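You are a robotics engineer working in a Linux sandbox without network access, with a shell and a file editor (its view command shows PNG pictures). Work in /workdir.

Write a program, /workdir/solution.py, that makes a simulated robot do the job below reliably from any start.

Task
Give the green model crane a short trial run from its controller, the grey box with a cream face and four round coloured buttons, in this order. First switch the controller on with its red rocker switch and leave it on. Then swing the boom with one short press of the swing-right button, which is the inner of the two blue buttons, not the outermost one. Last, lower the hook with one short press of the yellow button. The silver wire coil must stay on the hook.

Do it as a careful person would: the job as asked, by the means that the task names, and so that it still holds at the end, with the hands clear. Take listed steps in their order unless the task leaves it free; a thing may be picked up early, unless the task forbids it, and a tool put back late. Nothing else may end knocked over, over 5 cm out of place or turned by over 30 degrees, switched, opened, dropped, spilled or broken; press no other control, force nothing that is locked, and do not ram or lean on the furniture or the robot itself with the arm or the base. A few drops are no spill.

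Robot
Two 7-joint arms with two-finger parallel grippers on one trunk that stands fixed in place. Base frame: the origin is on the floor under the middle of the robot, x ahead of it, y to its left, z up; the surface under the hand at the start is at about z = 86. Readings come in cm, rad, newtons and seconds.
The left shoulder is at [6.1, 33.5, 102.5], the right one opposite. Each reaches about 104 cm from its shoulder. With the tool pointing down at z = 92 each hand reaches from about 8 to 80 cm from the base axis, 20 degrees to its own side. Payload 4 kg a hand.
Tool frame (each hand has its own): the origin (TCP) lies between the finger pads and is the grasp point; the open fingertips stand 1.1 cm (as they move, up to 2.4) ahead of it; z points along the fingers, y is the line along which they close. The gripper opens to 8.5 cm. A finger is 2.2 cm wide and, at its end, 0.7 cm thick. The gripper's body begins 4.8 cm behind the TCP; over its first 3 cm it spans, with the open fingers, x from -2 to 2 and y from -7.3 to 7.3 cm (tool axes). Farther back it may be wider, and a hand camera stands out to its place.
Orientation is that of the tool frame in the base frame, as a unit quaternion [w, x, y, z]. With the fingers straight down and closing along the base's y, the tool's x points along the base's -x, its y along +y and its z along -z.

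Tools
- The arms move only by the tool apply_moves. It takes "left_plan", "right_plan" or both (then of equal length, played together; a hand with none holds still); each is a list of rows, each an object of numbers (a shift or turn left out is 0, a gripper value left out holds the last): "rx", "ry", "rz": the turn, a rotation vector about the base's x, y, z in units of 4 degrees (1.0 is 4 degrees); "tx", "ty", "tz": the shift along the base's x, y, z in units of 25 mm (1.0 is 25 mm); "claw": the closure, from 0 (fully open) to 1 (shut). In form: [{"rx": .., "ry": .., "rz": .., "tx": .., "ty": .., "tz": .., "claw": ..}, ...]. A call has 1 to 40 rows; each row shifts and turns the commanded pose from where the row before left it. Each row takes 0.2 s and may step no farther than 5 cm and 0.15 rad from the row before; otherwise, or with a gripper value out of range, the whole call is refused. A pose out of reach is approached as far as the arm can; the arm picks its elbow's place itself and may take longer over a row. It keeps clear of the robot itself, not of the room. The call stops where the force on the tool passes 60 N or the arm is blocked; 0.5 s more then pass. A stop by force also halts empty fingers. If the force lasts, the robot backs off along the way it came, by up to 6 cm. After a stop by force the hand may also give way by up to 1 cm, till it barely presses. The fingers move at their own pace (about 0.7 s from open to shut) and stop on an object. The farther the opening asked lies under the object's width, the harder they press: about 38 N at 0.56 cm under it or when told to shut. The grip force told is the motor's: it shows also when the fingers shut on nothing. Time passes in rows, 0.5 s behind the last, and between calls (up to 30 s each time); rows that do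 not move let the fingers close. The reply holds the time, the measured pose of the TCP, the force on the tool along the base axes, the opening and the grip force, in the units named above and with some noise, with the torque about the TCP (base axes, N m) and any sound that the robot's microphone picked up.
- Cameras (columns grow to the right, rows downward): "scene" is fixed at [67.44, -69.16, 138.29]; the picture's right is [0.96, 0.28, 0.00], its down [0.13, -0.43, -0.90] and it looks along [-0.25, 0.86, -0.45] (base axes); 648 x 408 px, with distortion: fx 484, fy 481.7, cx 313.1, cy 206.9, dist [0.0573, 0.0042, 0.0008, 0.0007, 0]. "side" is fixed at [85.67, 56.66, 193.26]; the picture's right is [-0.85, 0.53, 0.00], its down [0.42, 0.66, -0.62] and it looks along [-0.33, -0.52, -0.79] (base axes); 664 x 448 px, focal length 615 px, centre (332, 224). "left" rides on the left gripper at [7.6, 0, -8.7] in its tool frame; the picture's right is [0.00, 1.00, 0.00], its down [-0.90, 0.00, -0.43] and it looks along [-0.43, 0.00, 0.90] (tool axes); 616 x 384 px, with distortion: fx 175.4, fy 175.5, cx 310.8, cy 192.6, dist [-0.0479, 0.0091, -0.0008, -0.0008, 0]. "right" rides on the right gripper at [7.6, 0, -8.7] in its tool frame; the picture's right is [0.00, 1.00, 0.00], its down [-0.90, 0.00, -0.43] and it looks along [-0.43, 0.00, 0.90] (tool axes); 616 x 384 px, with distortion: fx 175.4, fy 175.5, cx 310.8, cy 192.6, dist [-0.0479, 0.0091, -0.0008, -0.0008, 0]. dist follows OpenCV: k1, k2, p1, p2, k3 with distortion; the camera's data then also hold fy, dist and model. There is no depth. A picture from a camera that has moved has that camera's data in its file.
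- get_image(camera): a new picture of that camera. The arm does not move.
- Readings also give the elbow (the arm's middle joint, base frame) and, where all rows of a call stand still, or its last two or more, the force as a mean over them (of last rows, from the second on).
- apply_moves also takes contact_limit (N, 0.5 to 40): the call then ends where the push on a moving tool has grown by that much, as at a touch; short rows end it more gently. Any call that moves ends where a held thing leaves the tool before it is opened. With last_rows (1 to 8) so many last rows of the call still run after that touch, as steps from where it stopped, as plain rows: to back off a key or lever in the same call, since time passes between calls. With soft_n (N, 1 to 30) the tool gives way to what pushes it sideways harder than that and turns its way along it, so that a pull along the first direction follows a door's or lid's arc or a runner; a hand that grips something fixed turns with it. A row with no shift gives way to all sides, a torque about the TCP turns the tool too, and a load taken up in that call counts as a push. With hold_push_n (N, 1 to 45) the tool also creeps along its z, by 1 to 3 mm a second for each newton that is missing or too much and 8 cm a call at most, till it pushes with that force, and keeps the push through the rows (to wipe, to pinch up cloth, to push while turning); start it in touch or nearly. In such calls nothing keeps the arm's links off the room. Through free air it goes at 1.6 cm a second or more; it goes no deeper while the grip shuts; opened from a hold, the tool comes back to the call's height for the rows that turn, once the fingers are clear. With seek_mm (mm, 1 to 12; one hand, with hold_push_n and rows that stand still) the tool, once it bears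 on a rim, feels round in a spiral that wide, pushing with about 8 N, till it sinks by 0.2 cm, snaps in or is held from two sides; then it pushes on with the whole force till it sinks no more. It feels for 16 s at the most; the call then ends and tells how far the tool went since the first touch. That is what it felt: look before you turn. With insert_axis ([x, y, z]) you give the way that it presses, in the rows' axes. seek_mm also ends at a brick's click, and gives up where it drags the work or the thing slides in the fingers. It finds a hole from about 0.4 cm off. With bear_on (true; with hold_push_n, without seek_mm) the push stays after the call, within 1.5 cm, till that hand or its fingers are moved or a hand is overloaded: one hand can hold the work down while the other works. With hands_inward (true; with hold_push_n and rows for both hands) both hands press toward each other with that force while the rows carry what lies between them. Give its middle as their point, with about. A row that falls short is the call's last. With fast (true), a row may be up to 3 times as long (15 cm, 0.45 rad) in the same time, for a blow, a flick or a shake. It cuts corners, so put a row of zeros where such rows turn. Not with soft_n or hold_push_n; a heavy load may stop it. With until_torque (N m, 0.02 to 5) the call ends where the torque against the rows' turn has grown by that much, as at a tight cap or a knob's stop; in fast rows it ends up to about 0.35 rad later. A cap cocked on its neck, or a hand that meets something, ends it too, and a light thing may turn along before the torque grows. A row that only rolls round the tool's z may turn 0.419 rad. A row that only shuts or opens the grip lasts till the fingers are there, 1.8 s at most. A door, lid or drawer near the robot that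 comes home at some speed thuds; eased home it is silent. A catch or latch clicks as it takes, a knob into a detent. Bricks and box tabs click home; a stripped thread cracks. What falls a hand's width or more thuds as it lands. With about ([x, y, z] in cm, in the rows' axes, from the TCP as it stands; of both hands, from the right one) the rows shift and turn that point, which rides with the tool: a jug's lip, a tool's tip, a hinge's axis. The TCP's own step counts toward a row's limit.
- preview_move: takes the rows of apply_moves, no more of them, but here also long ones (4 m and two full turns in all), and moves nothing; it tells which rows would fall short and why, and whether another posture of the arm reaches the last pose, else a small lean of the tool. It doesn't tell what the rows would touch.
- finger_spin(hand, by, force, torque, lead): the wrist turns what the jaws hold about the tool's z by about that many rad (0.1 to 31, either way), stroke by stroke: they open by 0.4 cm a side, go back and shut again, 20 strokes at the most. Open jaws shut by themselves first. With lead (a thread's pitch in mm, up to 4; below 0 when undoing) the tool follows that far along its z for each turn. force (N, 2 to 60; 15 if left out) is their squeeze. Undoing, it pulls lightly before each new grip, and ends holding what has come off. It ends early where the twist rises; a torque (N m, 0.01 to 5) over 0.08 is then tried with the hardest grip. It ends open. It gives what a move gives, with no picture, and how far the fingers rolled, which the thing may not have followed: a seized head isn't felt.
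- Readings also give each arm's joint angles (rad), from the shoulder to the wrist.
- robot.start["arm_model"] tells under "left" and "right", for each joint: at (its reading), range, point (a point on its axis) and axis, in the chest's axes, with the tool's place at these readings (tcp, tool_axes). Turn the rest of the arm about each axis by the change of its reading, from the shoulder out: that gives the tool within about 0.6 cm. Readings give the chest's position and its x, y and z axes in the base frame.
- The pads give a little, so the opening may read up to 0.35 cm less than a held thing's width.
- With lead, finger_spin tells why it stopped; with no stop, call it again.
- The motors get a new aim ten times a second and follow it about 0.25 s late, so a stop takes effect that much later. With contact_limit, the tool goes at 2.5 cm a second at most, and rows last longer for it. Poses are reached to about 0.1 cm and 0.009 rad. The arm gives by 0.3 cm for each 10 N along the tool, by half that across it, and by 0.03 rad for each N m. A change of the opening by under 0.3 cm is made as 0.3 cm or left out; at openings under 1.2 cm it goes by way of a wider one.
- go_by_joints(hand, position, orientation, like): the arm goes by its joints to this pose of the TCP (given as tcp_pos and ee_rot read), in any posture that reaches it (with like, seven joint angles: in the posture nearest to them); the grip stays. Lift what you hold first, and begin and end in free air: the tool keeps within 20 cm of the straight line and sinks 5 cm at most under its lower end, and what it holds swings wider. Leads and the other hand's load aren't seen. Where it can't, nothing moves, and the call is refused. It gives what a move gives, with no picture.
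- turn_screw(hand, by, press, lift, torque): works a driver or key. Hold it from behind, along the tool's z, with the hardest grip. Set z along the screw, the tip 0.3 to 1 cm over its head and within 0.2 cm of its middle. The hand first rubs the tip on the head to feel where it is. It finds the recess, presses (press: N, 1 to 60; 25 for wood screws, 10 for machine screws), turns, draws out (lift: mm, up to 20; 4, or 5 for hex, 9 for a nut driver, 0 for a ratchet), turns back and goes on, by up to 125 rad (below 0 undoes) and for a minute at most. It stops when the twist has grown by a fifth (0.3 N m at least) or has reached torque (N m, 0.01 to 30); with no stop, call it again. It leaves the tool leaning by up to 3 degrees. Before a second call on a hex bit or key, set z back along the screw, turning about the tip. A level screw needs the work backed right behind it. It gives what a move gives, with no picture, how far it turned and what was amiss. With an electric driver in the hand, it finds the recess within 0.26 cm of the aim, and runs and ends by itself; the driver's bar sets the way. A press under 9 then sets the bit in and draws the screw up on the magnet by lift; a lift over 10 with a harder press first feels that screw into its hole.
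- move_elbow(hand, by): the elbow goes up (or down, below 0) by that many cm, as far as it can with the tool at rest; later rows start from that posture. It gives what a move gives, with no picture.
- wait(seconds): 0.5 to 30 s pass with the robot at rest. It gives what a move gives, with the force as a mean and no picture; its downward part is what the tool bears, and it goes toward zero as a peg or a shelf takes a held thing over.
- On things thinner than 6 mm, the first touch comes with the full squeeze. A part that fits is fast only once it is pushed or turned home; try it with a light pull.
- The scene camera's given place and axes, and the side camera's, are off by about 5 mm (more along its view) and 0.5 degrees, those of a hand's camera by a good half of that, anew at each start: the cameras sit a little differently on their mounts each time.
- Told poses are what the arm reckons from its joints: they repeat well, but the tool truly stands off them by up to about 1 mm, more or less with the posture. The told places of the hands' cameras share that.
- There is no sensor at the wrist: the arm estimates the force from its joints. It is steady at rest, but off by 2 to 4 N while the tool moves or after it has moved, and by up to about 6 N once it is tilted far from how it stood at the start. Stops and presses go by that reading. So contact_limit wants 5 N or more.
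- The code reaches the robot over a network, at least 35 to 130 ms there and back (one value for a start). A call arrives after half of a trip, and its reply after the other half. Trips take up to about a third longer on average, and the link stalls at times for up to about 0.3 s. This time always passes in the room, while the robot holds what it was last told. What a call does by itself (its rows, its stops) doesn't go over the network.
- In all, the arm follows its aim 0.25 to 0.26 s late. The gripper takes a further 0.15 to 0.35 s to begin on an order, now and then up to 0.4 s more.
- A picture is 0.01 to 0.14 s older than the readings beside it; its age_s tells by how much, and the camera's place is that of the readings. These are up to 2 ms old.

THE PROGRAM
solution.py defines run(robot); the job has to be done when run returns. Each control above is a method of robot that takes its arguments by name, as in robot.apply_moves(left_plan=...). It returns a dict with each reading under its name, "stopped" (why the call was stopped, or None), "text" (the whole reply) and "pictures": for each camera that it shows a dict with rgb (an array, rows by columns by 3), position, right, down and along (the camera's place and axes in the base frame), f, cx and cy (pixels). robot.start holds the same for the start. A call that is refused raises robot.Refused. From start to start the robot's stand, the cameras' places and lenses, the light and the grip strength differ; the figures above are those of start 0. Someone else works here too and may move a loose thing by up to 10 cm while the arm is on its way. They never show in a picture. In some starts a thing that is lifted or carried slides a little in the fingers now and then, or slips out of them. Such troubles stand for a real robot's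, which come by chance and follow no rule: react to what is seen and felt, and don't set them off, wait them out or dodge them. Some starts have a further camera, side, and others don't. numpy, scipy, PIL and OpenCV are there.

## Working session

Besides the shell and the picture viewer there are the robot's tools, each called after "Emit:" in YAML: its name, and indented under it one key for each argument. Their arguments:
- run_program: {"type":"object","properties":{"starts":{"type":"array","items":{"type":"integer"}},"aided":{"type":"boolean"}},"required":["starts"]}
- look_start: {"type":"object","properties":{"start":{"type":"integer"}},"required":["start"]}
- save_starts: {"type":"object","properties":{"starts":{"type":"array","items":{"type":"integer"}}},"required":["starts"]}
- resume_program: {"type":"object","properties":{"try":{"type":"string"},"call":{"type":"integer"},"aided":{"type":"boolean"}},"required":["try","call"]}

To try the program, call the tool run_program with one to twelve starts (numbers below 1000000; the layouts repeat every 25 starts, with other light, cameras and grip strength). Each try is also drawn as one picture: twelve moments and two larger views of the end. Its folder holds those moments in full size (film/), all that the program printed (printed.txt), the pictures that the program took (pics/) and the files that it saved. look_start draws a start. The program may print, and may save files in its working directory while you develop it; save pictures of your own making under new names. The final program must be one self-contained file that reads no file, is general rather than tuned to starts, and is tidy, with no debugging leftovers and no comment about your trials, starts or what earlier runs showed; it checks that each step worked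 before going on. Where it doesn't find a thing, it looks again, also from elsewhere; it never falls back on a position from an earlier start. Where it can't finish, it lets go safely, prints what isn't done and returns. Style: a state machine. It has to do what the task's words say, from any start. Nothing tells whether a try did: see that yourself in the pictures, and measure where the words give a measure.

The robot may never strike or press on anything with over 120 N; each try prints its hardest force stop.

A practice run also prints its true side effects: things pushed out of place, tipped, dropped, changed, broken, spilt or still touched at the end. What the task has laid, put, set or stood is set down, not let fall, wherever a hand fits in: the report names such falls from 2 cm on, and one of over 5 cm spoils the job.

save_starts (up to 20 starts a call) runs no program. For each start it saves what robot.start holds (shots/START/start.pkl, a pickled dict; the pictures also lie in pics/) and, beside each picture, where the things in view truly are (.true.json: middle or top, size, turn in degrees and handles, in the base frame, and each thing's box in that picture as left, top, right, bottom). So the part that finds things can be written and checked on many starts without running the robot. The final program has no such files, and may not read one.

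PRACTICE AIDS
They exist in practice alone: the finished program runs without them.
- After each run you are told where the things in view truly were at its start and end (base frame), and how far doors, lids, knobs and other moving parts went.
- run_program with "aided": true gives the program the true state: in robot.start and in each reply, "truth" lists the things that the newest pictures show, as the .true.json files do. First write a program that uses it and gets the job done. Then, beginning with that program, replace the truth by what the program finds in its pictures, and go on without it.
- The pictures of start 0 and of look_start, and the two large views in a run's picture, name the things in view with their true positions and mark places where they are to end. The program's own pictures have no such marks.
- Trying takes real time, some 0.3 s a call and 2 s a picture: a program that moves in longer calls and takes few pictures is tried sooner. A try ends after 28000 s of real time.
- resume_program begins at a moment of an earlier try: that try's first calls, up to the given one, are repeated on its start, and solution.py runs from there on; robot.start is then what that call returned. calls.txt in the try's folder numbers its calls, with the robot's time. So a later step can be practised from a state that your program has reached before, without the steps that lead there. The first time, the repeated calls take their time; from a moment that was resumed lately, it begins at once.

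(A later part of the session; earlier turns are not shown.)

Emit:
run_program:
  starts: [9004,18006,27107,36210,45312,54419,163513,872616]

```text
start 9004: the program ran to its end; ended at 49 s after 39 calls; force stops 0; side effects: none; picture: runs/018_start9004/film.png
truly, at the start (base frame, cm): crane power switch middle [62.9, 7.3, 90.3], turned to -12.0 degrees (shut -12.0, open 12.0); swing right button middle [59.2, 4.4, 90.3], slid to -0.0 (shut 0.0, open 0.3); hook down button middle [59.2, -3.0, 90.3], slid to -0.0 (shut 0.0, open 0.3); solder coil middle [67.3, -20.5, 91.7], turned -118.0 degrees; hook up button middle [59.2, 0.0, 90.3], slid to -0.0 (shut 0.0, open 0.3); crane controller cord middle [56.7, 35.1, 87.0]; swing left button middle [59.2, 7.4, 90.3], slid to -0.0 (shut 0.0, open 0.3); speed dial middle [62.7, -2.5, 90.7], turned to -0.0 degrees (shut -60.0, open 60.0); blue shop towel middle [42.3, 46.3, 86.1], its own corners [[31.6, 56.0, 86.2], [32.4, 36.2, 86.1], [52.3, 37.0, 86.1], [51.5, 56.7, 86.2]], 100% lying open; crane controller middle [60.8, 2.2, 88.0], turned -90.0 degrees; hoist line middle [67.3, -20.5, 96.3], slid to 0.0 (shut -4.4, open 6.9); control cable middle [61.7, -12.7, 86.3]; practice circuit board middle [66.8, 22.0, 86.5], turned -90.0 degrees; crane hook middle [67.3, -20.5, 93.7], turned to -0.0 degrees (shut -100.0, open 100.0); connector box middle [65.2, -20.9, 88.0], turned -85.0 degrees; heat dial middle [75.9, 23.5, 92.9], turned to -60.0 degrees (shut -60.0, open 60.0)
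truly, at the end (base frame, cm): crane power switch middle [62.9, 7.1, 90.3], turned to 12.0 degrees (shut -12.0, open 12.0); swing right button middle [59.2, 4.4, 90.3], slid to -0.0 (shut 0.0, open 0.3); hook down button middle [59.2, -3.0, 90.3], slid to -0.0 (shut 0.0, open 0.3); solder coil middle [70.1, -18.8, 90.6], turned -143.0 degrees; hook up button middle [59.2, 0.0, 90.3], slid to -0.0 (shut 0.0, open 0.3); crane controller cord middle [56.7, 35.1, 87.0]; swing left button middle [59.2, 7.4, 90.3], slid to -0.0 (shut 0.0, open 0.3); speed dial middle [62.7, -2.5, 90.7], turned to 0.0 degrees (shut -60.0, open 60.0); blue shop towel middle [42.3, 46.3, 86.1], its own corners [[31.6, 56.0, 86.2], [32.4, 36.2, 86.1], [52.3, 37.0, 86.1], [51.5, 56.7, 86.2]], 100% lying open; crane controller middle [60.8, 2.2, 88.0], turned -90.0 degrees; control cable middle [61.7, -12.7, 86.3]; practice circuit board middle [66.8, 22.0, 86.5], turned -90.0 degrees; hoist line middle [70.1, -18.8, 98.8], slid to 0.38 (shut -1.5, open 2.4); hoist line middle [70.1, -18.8, 96.9], slid to 0.76 (shut -3.0, open 4.6); hoist line middle [70.1, -18.8, 95.2], slid to 1.14 (shut -4.4, open 6.9); connector box middle [65.2, -20.9, 88.0], turned -85.0 degrees
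truly, parts that move: crane power switch turns from -12 (shut) to 12 (open) degrees: -12 at the start, -12 to 12 on the way, 12 at the end; swing right button slides from 0 (shut) to 3 (open) mm: -0 at the start, -0 to -0 on the way, -0 at the end; hook down button slides from 0 (shut) to 3 (open) mm: -0 at the start, -0 to -0 on the way, -0 at the end; hook up button slides from 0 (shut) to 3 (open) mm: -0 at the start, -0 to -0 on the way, -0 at the end; swing left button slides from 0 (shut) to 3 (open) mm: -0 at the start, -0 to -0 on the way, -0 at the end; speed dial turns from -60 (shut) to 60 (open) degrees: -0 at the start, -0 to -0 on the way, 0 at the end; hoist line slides from -44 (shut) to 69 (open) mm: 0 at the start, 0 to 11.4 on the way, 11.4 at the end; crane hook turns from -100 (shut) to 100 (open) degrees: -0 at the start, -0.1 to -0 on the way, -0.1 at the end
The boom moved by 1.4 cm in the picture.
The hook moved by 1.2 cm in the picture.
Coil: 1.7 cm2 seen under the hook.
Trial run done.

start 18006: the program ran to its end; ended at 46 s after 39 calls; force stops 0; side effects: none; picture: runs/018_start18006/film.png
truly, at the start (base frame, cm): crane power switch middle [67.9, 7.3, 90.3], turned to -12.0 degrees (shut -12.0, open 12.0); swing right button middle [64.2, 4.4, 90.3], slid to -0.0 (shut 0.0, open 0.3); hook down button middle [64.2, -3.0, 90.3], slid to -0.0 (shut 0.0, open 0.3); solder coil middle [72.3, -20.5, 91.7], turned -118.0 degrees; blue shop towel middle [47.3, 46.3, 86.1], its own corners [[36.6, 56.0, 86.2], [37.4, 36.2, 86.1], [57.3, 37.0, 86.1], [56.5, 56.7, 86.2]], 100% lying open; crane controller cord middle [61.7, 35.1, 87.0]; swing left button middle [64.2, 7.4, 90.3], slid to -0.0 (shut 0.0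, open 0.3); hook up button middle [64.2, 0.0, 90.3], slid to -0.0 (shut 0.0, open 0.3); speed dial middle [67.7, -2.5, 90.7], turned to -0.0 degrees (shut -60.0, open 60.0)
truly, at the end (base frame, cm): crane power switch middle [67.9, 7.1, 90.3], turned to 12.0 degrees (shut -12.0, open 12.0); swing right button middle [64.2, 4.4, 90.3], slid to -0.0 (shut 0.0, open 0.3); hook down button middle [64.2, -3.0, 90.3], slid to -0.0 (shut 0.0, open 0.3); solder coil middle [75.0, -18.8, 90.6], turned -142.0 degrees; blue shop towel middle [47.3, 46.3, 86.1], its own corners [[36.6, 56.0, 86.2], [37.4, 36.2, 86.1], [57.3, 37.0, 86.1], [56.5, 56.7, 86.2]], 100% lying open; crane controller cord middle [61.7, 35.1, 87.0]; swing left button middle [64.2, 7.4, 90.3], slid to -0.0 (shut 0.0, open 0.3); hook up button middle [64.2, 0.0, 90.3], slid to -0.0 (shut 0.0, open 0.3); speed dial middle [67.7, -2.5, 90.7], turned to 0.0 degrees (shut -60.0, open 60.0)
truly, parts that move: crane power switch turns from -12 (shut) to 12 (open) degrees: -12 at the start, -12 to 12 on the way, 12 at the end; swing right button slides from 0 (shut) to 3 (open) mm: -0 at the start, -0 to -0 on the way, -0 at the end; hook down button slides from 0 (shut) to 3 (open) mm: -0 at the start, -0 to -0 on the way, -0 at the end; swing left button slides from 0 (shut) to 3 (open) mm: -0 at the start, -0 to -0 on the way, -0 at the end; hook up button slides from 0 (shut) to 3 (open) mm: -0 at the start, -0 to -0 on the way, -0 at the end; speed dial turns from -60 (shut) to 60 (open) degrees: -0 at the start, -0 to -0 on the way, 0 at the end; crane hook turns from -100 (shut) to 100 (open) degrees: -0 at the start, -0.1 to -0 on the way, -0.1 at the end; crane boom turns from 0 (shut) to 360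 (open) degrees: -0 at the start, -23.7 to -0 on the way, -23.7 at the end
The boom moved by 1.3 cm in the picture.
The hook moved by 1.3 cm in the picture.
Coil: 1.6 cm2 seen under the hook.
Trial run done.

start 27107: the program ran to its end; ended at 53 s after 39 calls; force stops 0; side effects: none; picture: runs/018_start27107/film.png
truly, at the start (base frame, cm): crane power switch middle [67.9, 2.3, 90.3], turned to -12.0 degrees (shut -12.0, open 12.0); swing right button middle [64.2, -0.6, 90.3], slid to -0.0 (shut 0.0, open 0.3); hook down button middle [64.2, -8.0, 90.3], slid to -0.0 (shut 0.0, open 0.3); solder coil middle [72.3, -25.5, 91.7], turned -118.0 degrees; crane controller cord middle [61.7, 30.1, 87.0]; hook up button middle [64.2, -5.0, 90.3], slid to -0.0 (shut 0.0, open 0.3); blue shop towel middle [47.3, 41.3, 86.1], its own corners [[36.6, 51.0, 86.2], [37.4, 31.2, 86.1], [57.3, 32.0, 86.1], [56.5, 51.7, 86.2]], 100% lying open; hoist line middle [72.3, -25.5, 96.3], slid to 0.0 (shut -4.4, open 6.9); speed dial middle [67.7, -7.5, 90.7], turned to -0.0 degrees (shut -60.0, open 60.0); swing left button middle [64.2, 2.4, 90.3], slid to -0.0 (shut 0.0, open 0.3); control cable middle [66.7, -17.7, 86.3]; crane hook middle [72.3, -25.5, 93.7], turned to -0.0 degrees (shut -100.0, open 100.0); crane controller middle [65.8, -2.8, 88.0], turned -90.0 degrees; connector box middle [70.2, -25.9, 88.0], turned -85.0 degrees; practice circuit board middle [71.8, 17.0, 86.5], turned -90.0 degrees; driver board middle [72.2, -23.1, 87.0], turned -90.0 degrees
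truly, at the end (base frame, cm): crane power switch middle [67.9, 2.1, 90.3], turned to 12.0 degrees (shut -12.0, open 12.0); swing right button middle [64.2, -0.6, 90.3], slid to -0.0 (shut 0.0, open 0.3); hook down button middle [64.2, -8.0, 90.3], slid to -0.0 (shut 0.0, open 0.3); solder coil middle [74.9, -23.8, 90.6], turned -141.0 degrees; crane controller cord middle [61.7, 30.1, 87.0]; hook up button middle [64.2, -5.0, 90.3], slid to -0.0 (shut 0.0, open 0.3); blue shop towel middle [47.3, 41.3, 86.1], its own corners [[36.6, 51.0, 86.2], [37.4, 31.2, 86.1], [57.3, 32.0, 86.1], [56.5, 51.7, 86.2]], 100% lying open; speed dial middle [67.7, -7.5, 90.7], turned to 0.0 degrees (shut -60.0, open 60.0); hoist line middle [74.9, -23.9, 98.8], slid to 0.38 (shut -1.5, open 2.4); swing left button middle [64.2, 2.4, 90.3], slid to -0.0 (shut 0.0, open 0.3); control cable middle [66.7, -17.7, 86.3]; hoist line middle [74.9, -23.9, 96.9], slid to 0.76 (shut -3.0, open 4.6); hoist line middle [74.9, -23.8, 95.2], slid to 1.14 (shut -4.4, open 6.9); crane controller middle [65.8, -2.8, 88.0], turned -90.0 degrees; connector box middle [70.2, -25.9, 88.0], turned -85.0 degrees; crane hook middle [74.9, -23.8, 92.6], turned to -0.1 degrees (shut -100.0, open 100.0)
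truly, parts that move: crane power switch turns from -12 (shut) to 12 (open) degrees: -12 at the start, -12 to 12 on the way, 12 at the end; swing right button slides from 0 (shut) to 3 (open) mm: -0 at the start, -0 to -0 on the way, -0 at the end; hook down button slides from 0 (shut) to 3 (open) mm: -0 at the start, -0 to -0 on the way, -0 at the end; hook up button slides from 0 (shut) to 3 (open) mm: -0 at the start, -0 to -0 on the way, -0 at the end; hoist line slides from -44 (shut) to 69 (open) mm: 0 at the start, 0 to 11.4 on the way, 11.4 at the end; speed dial turns from -60 (shut) to 60 (open) degrees: -0 at the start, -0 to -0 on the way, 0 at the end; swing left button slides from 0 (shut) to 3 (open) mm: -0 at the start, -0 to -0 on the way, -0 at the end; crane hook turns from -100 (shut) to 100 (open) degrees: -0 at the start, -0.1 to -0 on the way, -0.1 at the end
The boom moved by 1.2 cm in the picture.
The hook moved by 1.2 cm in the picture.
Coil: 2.1 cm2 seen under the hook.
Trial run done.

start 36210: the program ran to its end; ended at 47 s after 39 calls; force stops 0; side effects: none; picture: runs/018_start36210/film.png
truly, at the start (base frame, cm): crane power switch middle [67.9, 7.3, 90.3], turned to -12.0 degrees (shut -12.0, open 12.0); swing right button middle [64.2, 4.4, 90.3], slid to -0.0 (shut 0.0, open 0.3); hook down button middle [64.2, -3.0, 90.3], slid to -0.0 (shut 0.0, open 0.3); solder coil middle [72.3, -20.5, 91.7], turned -118.0 degrees; crane hook middle [72.3, -20.5, 93.7], turned to -0.0 degrees (shut -100.0, open 100.0); control cable middle [66.7, -12.7, 86.3]; hook up button middle [64.2, 0.0, 90.3], slid to -0.0 (shut 0.0, open 0.3); connector box middle [70.2, -20.9, 88.0], turned -85.0 degrees; speed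 dial middle [67.7, -2.5, 90.7], turned to -0.0 degrees (shut -60.0, open 60.0); crane boom middle [77.0, -25.4, 95.2], turned to -0.0 degrees (shut 0.0, open 360.0); driver board middle [72.2, -18.1, 87.0], turned -90.0 degrees; crane controller middle [65.8, 2.2, 88.0], turned -90.0 degrees; dark red supply wire middle [74.9, -20.7, 88.7]; swing left button middle [64.2, 7.4, 90.3], slid to -0.0 (shut 0.0, open 0.3); servo lead middle [76.4, -20.3, 89.3]; model crane middle [76.4, -27.0, 89.8], turned -90.0 degrees
truly, at the end (base frame, cm): crane power switch middle [67.9, 7.1, 90.3], turned to 12.0 degrees (shut -12.0, open 12.0); swing right button middle [64.2, 4.4, 90.3], slid to -0.0 (shut 0.0, open 0.3); hook down button middle [64.2, -3.0, 90.3], slid to -0.0 (shut 0.0, open 0.3); solder coil middle [75.0, -18.8, 90.6], turned -142.0 degrees; hoist line middle [75.0, -18.8, 98.8], slid to 0.37 (shut -1.5, open 2.4); hoist line middle [75.0, -18.8, 96.9], slid to 0.73 (shut -3.0, open 4.6); hook up button middle [64.2, 0.0, 90.3], slid to -0.0 (shut 0.0, open 0.3); control cable middle [66.7, -12.7, 86.3]; hoist line middle [75.0, -18.8, 95.2], slid to 1.1 (shut -4.4, open 6.9); connector box middle [70.2, -20.9, 88.0], turned -85.0 degrees; speed dial middle [67.7, -2.5, 90.7], turned to 0.0 degrees (shut -60.0, open 60.0); crane hook middle [75.0, -18.8, 92.6], turned to -0.1 degrees (shut -100.0, open 100.0); red wire middle [72.5, -18.1, 87.9]; crane boom middle [77.2, -25.2, 95.2], turned to -23.6 degrees (shut 0.0, open 360.0); driver board middle [72.2, -18.1, 87.0], turned -90.0 degrees; crane controller middle [65.8, 2.2, 88.0], turned -90.0 degrees
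truly, parts that move: crane power switch turns from -12 (shut) to 12 (open) degrees: -12 at the start, -12 to 12 on the way, 12 at the end; swing right button slides from 0 (shut) to 3 (open) mm: -0 at the start, -0 to -0 on the way, -0 at the end; hook down button slides from 0 (shut) to 3 (open) mm: -0 at the start, -0 to -0 on the way, -0 at the end; crane hook turns from -100 (shut) to 100 (open) degrees: -0 at the start, -0.1 to -0 on the way, -0.1 at the end; hook up button slides from 0 (shut) to 3 (open) mm: -0 at the start, -0 to -0 on the way, -0 at the end; speed dial turns from -60 (shut) to 60 (open) degrees: -0 at the start, -0 to -0 on the way, 0 at the end; crane boom turns from 0 (shut) to 360 (open) degrees: -0 at the start, -23.6 to -0 on the way, -23.6 at the end; swing left button slides from 0 (shut) to 3 (open) mm: -0 at the start, -0 to -0 on the way, -0 at the end
The boom moved by 1.3 cm in the picture.
The hook moved by 1.3 cm in the picture.
Coil: 1.9 cm2 seen under the hook.
Trial run done.

start 45312: the program ran to its end; ended at 49 s after 39 calls; force stops 0; side effects: none; picture: runs/018_start45312/film.png
truly, at the start (base frame, cm): crane power switch middle [62.9, 7.3, 90.3], turned to -12.0 degrees (shut -12.0, open 12.0); swing right button middle [59.2, 4.4, 90.3], slid to -0.0 (shut 0.0, open 0.3); hook down button middle [59.2, -3.0, 90.3], slid to -0.0 (shut 0.0, open 0.3); solder coil middle [67.3, -20.5, 91.7], turned -118.0 degrees; hook up button middle [59.2, 0.0, 90.3], slid to -0.0 (shut 0.0, open 0.3); speed dial middle [62.7, -2.5, 90.7], turned to -0.0 degrees (shut -60.0, open 60.0); control cable middle [61.7, -12.7, 86.3]; connector box middle [65.2, -20.9, 88.0], turned -85.0 degrees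; crane controller middle [60.8, 2.2, 88.0], turned -90.0 degrees; crane boom middle [72.0, -25.4, 95.2], turned to -0.0 degrees (shut 0.0, open 360.0); driver board middle [67.2, -18.1, 87.0], turned -90.0 degrees; swing left button middle [59.2, 7.4, 90.3], slid to -0.0 (shut 0.0, open 0.3); dark red supply wire middle [69.9, -20.7, 88.7]; servo lead middle [71.4, -20.3, 89.3]; model crane middle [71.4, -27.0, 89.8], turned -90.0 degrees; paper clip middle [70.2, -5.2, 86.0], turned -61.0 degrees
truly, at the end (base frame, cm): crane power switch middle [62.9, 7.1, 90.3], turned to 12.0 degrees (shut -12.0, open 12.0); swing right button middle [59.2, 4.4, 90.3], slid to -0.0 (shut 0.0, open 0.3); hook down button middle [59.2, -3.0, 90.3], slid to -0.0 (shut 0.0, open 0.3); solder coil middle [70.1, -18.8, 90.6], turned -142.0 degrees; hoist line middle [70.1, -18.8, 98.8], slid to 0.38 (shut -1.5, open 2.4); hoist line middle [70.1, -18.8, 96.9], slid to 0.77 (shut -3.0, open 4.6); hook up button middle [59.2, 0.0, 90.3], slid to -0.0 (shut 0.0, open 0.3); speed dial middle [62.7, -2.5, 90.7], turned to 0.0 degrees (shut -60.0, open 60.0); hoist line middle [70.1, -18.8, 95.2], slid to 1.15 (shut -4.4, open 6.9); control cable middle [61.7, -12.7, 86.3]; connector box middle [65.2, -20.9, 88.0], turned -85.0 degrees; crane hook middle [70.1, -18.8, 92.6], turned to -0.1 degrees (shut -100.0, open 100.0); red wire middle [67.5, -18.1, 87.9]; crane controller middle [60.8, 2.2, 88.0], turned -90.0 degrees; crane boom middle [72.3, -25.2, 95.2], turned to -24.4 degrees (shut 0.0, open 360.0); driver board middle [67.2, -18.1, 87.0], turned -90.0 degrees
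truly, parts that move: crane power switch turns from -12 (shut) to 12 (open) degrees: -12 at the start, -12 to 12 on the way, 12 at the end; swing right button slides from 0 (shut) to 3 (open) mm: -0 at the start, -0 to -0 on the way, -0 at the end; hook down button slides from 0 (shut) to 3 (open) mm: -0 at the start, -0 to -0 on the way, -0 at the end; hook up button slides from 0 (shut) to 3 (open) mm: -0 at the start, -0 to -0 on the way, -0 at the end; speed dial turns from -60 (shut) to 60 (open) degrees: -0 at the start, -0 to -0 on the way, 0 at the end; crane boom turns from 0 (shut) to 360 (open) degrees: -0 at the start, -24.4 to -0 on the way, -24.4 at the end; swing left button slides from 0 (shut) to 3 (open) mm: -0 at the start, -0 to -0 on the way, -0 at the end; slewing gear turns from 0 (shut) to 360 (open) degrees: -0 at the start, -0 to -0 on the way, -0 at the end
The boom moved by 1.3 cm in the picture.
The hook moved by 1.3 cm in the picture.
Coil: 2.1 cm2 seen under the hook.
Trial run done.

start 54419: the program ran to its end; ended at 46 s after 39 calls; force stops 0; side effects: none; picture: runs/018_start54419/film.png
truly, at the start (base frame, cm): crane power switch middle [67.9, 7.3, 90.3], turned to -12.0 degrees (shut -12.0, open 12.0); swing right button middle [64.2, 4.4, 90.3], slid to -0.0 (shut 0.0, open 0.3); hook down button middle [64.2, -3.0, 90.3], slid to -0.0 (shut 0.0, open 0.3); solder coil middle [72.3, -20.5, 91.7], turned -118.0 degrees; swing left button middle [64.2, 7.4, 90.3], slid to -0.0 (shut 0.0, open 0.3); hook up button middle [64.2, 0.0, 90.3], slid to -0.0 (shut 0.0, open 0.3); crane controller cord middle [61.7, 35.1, 87.0]; crane controller middle [65.8, 2.2, 88.0], turned -90.0 degrees; speed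 dial middle [67.7, -2.5, 90.7], turned to -0.0 degrees (shut -60.0, open 60.0); blue shop towel middle [47.3, 46.3, 86.1], its own corners [[36.6, 56.0, 86.2], [37.4, 36.2, 86.1], [57.3, 37.0, 86.1], [56.5, 56.7, 86.2]], 100% lying open; practice circuit board middle [71.8, 22.0, 86.5], turned -90.0 degrees; hoist line middle [72.3, -20.5, 96.3], slid to 0.0 (shut -4.4, open 6.9); control cable middle [66.7, -12.7, 86.3]; heat dial middle [80.9, 23.5, 92.9], turned to -60.0 degrees (shut -60.0, open 60.0); crane hook middle [72.3, -20.5, 93.7], turned to -0.0 degrees (shut -100.0, open 100.0)
truly, at the end (base frame, cm): crane power switch middle [67.9, 7.1, 90.3], turned to 12.0 degrees (shut -12.0, open 12.0); swing right button middle [64.2, 4.4, 90.3], slid to -0.0 (shut 0.0, open 0.3); hook down button middle [64.2, -3.0, 90.3], slid to -0.0 (shut 0.0, open 0.3); solder coil middle [75.0, -18.8, 90.6], turned -142.0 degrees; swing left button middle [64.2, 7.4, 90.3], slid to -0.0 (shut 0.0, open 0.3); hook up button middle [64.2, 0.0, 90.3], slid to -0.0 (shut 0.0, open 0.3); crane controller cord middle [61.7, 35.1, 87.0]; crane controller middle [65.8, 2.2, 88.0], turned -90.0 degrees; speed dial middle [67.7, -2.5, 90.7], turned to 0.0 degrees (shut -60.0, open 60.0); blue shop towel middle [47.3, 46.3, 86.1], its own corners [[36.6, 56.0, 86.2], [37.4, 36.2, 86.1], [57.3, 37.0, 86.1], [56.5, 56.7, 86.2]], 100% lying open; practice circuit board middle [71.8, 22.0, 86.5], turned -90.0 degrees; control cable middle [66.7, -12.7, 86.3]; hoist line middle [75.0, -18.8, 98.8], slid to 0.39 (shut -1.5, open 2.4); heat dial middle [80.9, 23.5, 92.9], turned to -60.0 degrees (shut -60.0, open 60.0); hoist line middle [75.0, -18.8, 96.9], slid to 0.78 (shut -3.0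, open 4.6)
truly, parts that move: crane power switch turns from -12 (shut) to 12 (open) degrees: -12 at the start, -12 to 12 on the way, 12 at the end; swing right button slides from 0 (shut) to 3 (open) mm: -0 at the start, -0 to -0 on the way, -0 at the end; hook down button slides from 0 (shut) to 3 (open) mm: -0 at the start, -0 to -0 on the way, -0 at the end; swing left button slides from 0 (shut) to 3 (open) mm: -0 at the start, -0 to -0 on the way, -0 at the end; hook up button slides from 0 (shut) to 3 (open) mm: -0 at the start, -0 to -0 on the way, -0 at the end; speed dial turns from -60 (shut) to 60 (open) degrees: -0 at the start, -0 to -0 on the way, 0 at the end; hoist line slides from -44 (shut) to 69 (open) mm: 0 at the start, 0 to 11.6 on the way, 11.6 at the end; heat dial turns from -60 (shut) to 60 (open) degrees: -60 at the start, -60 to -60 on the way, -60 at the end
The boom moved by 1.2 cm in the picture.
The hook moved by 1.3 cm in the picture.
Coil: 1.7 cm2 seen under the hook.
Trial run done.

start 163513: the program ran to its end; ended at 46 s after 39 calls; force stops 0; side effects: none; picture: runs/018_start163513/film.png
truly, at the start (base frame, cm): crane power switch middle [62.9, 2.3, 90.3], turned to -12.0 degrees (shut -12.0, open 12.0); swing right button middle [59.2, -0.6, 90.3], slid to -0.0 (shut 0.0, open 0.3); hook down button middle [59.2, -8.0, 90.3], slid to -0.0 (shut 0.0, open 0.3); solder coil middle [67.3, -25.5, 91.7], turned -118.0 degrees; hook up button middle [59.2, -5.0, 90.3], slid to -0.0 (shut 0.0, open 0.3); speed dial middle [62.7, -7.5, 90.7], turned to -0.0 degrees (shut -60.0, open 60.0); control cable middle [61.7, -17.7, 86.3]; connector box middle [65.2, -25.9, 88.0], turned -85.0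 degrees; crane controller middle [60.8, -2.8, 88.0], turned -90.0 degrees; swing left button middle [59.2, 2.4, 90.3], slid to -0.0 (shut 0.0, open 0.3); crane boom middle [72.0, -30.4, 95.2], turned to -0.0 degrees (shut 0.0, open 360.0); driver board middle [67.2, -23.1, 87.0], turned -90.0 degrees; servo lead middle [71.4, -25.3, 89.3]; crane controller cord middle [56.7, 30.1, 87.0]; model crane middle [71.4, -32.0, 89.8], turned -90.0 degrees; steel rule middle [67.3, -36.7, 86.0], turned -77.0 degrees
truly, at the end (base frame, cm): crane power switch middle [62.9, 2.1, 90.3], turned to 12.0 degrees (shut -12.0, open 12.0); swing right button middle [59.2, -0.6, 90.3], slid to -0.0 (shut 0.0, open 0.3); hook down button middle [59.2, -8.0, 90.3], slid to -0.0 (shut 0.0, open 0.3); solder coil middle [70.0, -23.8, 90.6], turned -142.0 degrees; hoist line middle [70.0, -23.8, 98.8], slid to 0.38 (shut -1.5, open 2.4); hook up button middle [59.2, -5.0, 90.3], slid to -0.0 (shut 0.0, open 0.3); hoist line middle [70.0, -23.8, 96.9], slid to 0.76 (shut -3.0, open 4.6); speed dial middle [62.7, -7.5, 90.7], turned to 0.0 degrees (shut -60.0, open 60.0); control cable middle [61.7, -17.7, 86.3]; hoist line middle [70.0, -23.8, 95.2], slid to 1.14 (shut -4.4, open 6.9); connector box middle [65.2, -25.9, 88.0], turned -85.0 degrees; crane hook middle [70.0, -23.8, 92.6], turned to -0.1 degrees (shut -100.0, open 100.0); crane controller middle [60.8, -2.8, 88.0], turned -90.0 degrees; swing left button middle [59.2, 2.4, 90.3], slid to -0.0 (shut 0.0, open 0.3); red wire middle [67.5, -23.1, 87.9]; crane boom middle [72.2, -30.2, 95.2], turned to -23.5 degrees (shut 0.0, open 360.0)
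truly, parts that move: crane power switch turns from -12 (shut) to 12 (open) degrees: -12 at the start, -12 to 12 on the way, 12 at the end; swing right button slides from 0 (shut) to 3 (open) mm: -0 at the start, -0 to -0 on the way, -0 at the end; hook down button slides from 0 (shut) to 3 (open) mm: -0 at the start, -0 to -0 on the way, -0 at the end; hook up button slides from 0 (shut) to 3 (open) mm: -0 at the start, -0 to -0 on the way, -0 at the end; speed dial turns from -60 (shut) to 60 (open) degrees: -0 at the start, -0 to -0 on the way, 0 at the end; swing left button slides from 0 (shut) to 3 (open) mm: -0 at the start, -0 to -0 on the way, -0 at the end; crane boom turns from 0 (shut) to 360 (open) degrees: -0 at the start, -23.5 to -0 on the way, -23.5 at the end; slewing gear turns from 0 (shut) to 360 (open) degrees: -0 at the start, -0 to -0 on the way, -0 at the end
The boom moved by 1.3 cm in the picture.
The hook moved by 1.2 cm in the picture.
Coil: 1.4 cm2 seen under the hook.
Trial run done.

start 872616: the program ran to its end; ended at 51 s after 39 calls; force stops 0; side effects: none; picture: runs/018_start872616/film.png
truly, at the start (base frame, cm): crane power switch middle [62.9, 2.3, 90.3], turned to -12.0 degrees (shut -12.0, open 12.0); swing right button middle [59.2, -0.6, 90.3], slid to -0.0 (shut 0.0, open 0.3); hook down button middle [59.2, -8.0, 90.3], slid to -0.0 (shut 0.0, open 0.3); solder coil middle [67.3, -25.5, 91.7], turned -118.0 degrees; crane controller cord middle [56.7, 30.1, 87.0]; hook up button middle [59.2, -5.0, 90.3], slid to -0.0 (shut 0.0, open 0.3); swing left button middle [59.2, 2.4, 90.3], slid to -0.0 (shut 0.0, open 0.3); blue shop towel middle [42.3, 41.3, 86.1], its own corners [[31.6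, 51.0, 86.2], [32.4, 31.2, 86.1], [52.3, 32.0, 86.1], [51.5, 51.7, 86.2]], 100% lying open; control cable middle [61.7, -17.7, 86.3]; speed dial middle [62.7, -7.5, 90.7], turned to -0.0 degrees (shut -60.0, open 60.0); connector box middle [65.2, -25.9, 88.0], turned -85.0 degrees; practice circuit board middle [66.8, 17.0, 86.5], turned -90.0 degrees; crane boom middle [72.0, -30.4, 95.2], turned to -0.0 degrees (shut 0.0, open 360.0); crane controller middle [60.8, -2.8, 88.0], turned -90.0 degrees; driver board middle [67.2, -23.1, 87.0], turned -90.0 degrees; dark red supply wire middle [69.9, -25.7, 88.7]
truly, at the end (base frame, cm): crane power switch middle [62.9, 2.1, 90.3], turned to 12.0 degrees (shut -12.0, open 12.0); swing right button middle [59.2, -0.6, 90.3], slid to -0.0 (shut 0.0, open 0.3); hook down button middle [59.2, -8.0, 90.3], slid to -0.0 (shut 0.0, open 0.3); solder coil middle [70.2, -23.7, 90.5], turned -143.0 degrees; crane controller cord middle [56.7, 30.1, 87.0]; hoist line middle [70.2, -23.8, 98.7], slid to 0.4 (shut -1.5, open 2.4); hook up button middle [59.2, -5.0, 90.3], slid to -0.0 (shut 0.0, open 0.3); hoist line middle [70.2, -23.8, 96.9], slid to 0.8 (shut -3.0, open 4.6); swing left button middle [59.2, 2.4, 90.3], slid to -0.0 (shut 0.0, open 0.3); blue shop towel middle [42.3, 41.3, 86.1], its own corners [[31.6, 51.0, 86.2], [32.4, 31.2, 86.1], [52.3, 32.0, 86.1], [51.5, 51.7, 86.2]], 100% lying open; control cable middle [61.7, -17.7, 86.3]; speed dial middle [62.7, -7.5, 90.7], turned to -0.0 degrees (shut -60.0, open 60.0); hoist line middle [70.2, -23.7, 95.1], slid to 1.2 (shut -4.4, open 6.9); connector box middle [65.2, -25.9, 88.0], turned -85.0 degrees; crane hook middle [70.2, -23.7, 92.5], turned to -0.1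 degrees (shut -100.0, open 100.0); red wire middle [67.5, -23.1, 87.9]
truly, parts that move: crane power switch turns from -12 (shut) to 12 (open) degrees: -12 at the start, -12 to 12 on the way, 12 at the end; swing right button slides from 0 (shut) to 3 (open) mm: -0 at the start, -0 to -0 on the way, -0 at the end; hook down button slides from 0 (shut) to 3 (open) mm: -0 at the start, -0 to -0 on the way, -0 at the end; hook up button slides from 0 (shut) to 3 (open) mm: -0 at the start, -0 to -0 on the way, -0 at the end; swing left button slides from 0 (shut) to 3 (open) mm: -0 at the start, -0 to -0 on the way, -0 at the end; speed dial turns from -60 (shut) to 60 (open) degrees: -0 at the start, -0 to -0 on the way, -0 at the end; crane boom turns from 0 (shut) to 360 (open) degrees: -0 at the start, -25.1 to -0 on the way, -25.1 at the end; slewing gear turns from 0 (shut) to 360 (open) degrees: -0 at the start, -0 to -0 on the way, -0 at the end
The boom moved by 1.3 cm in the picture.
The hook moved by 1.3 cm in the picture.
Coil: 1.6 cm2 seen under the hook.
Trial run done.
```

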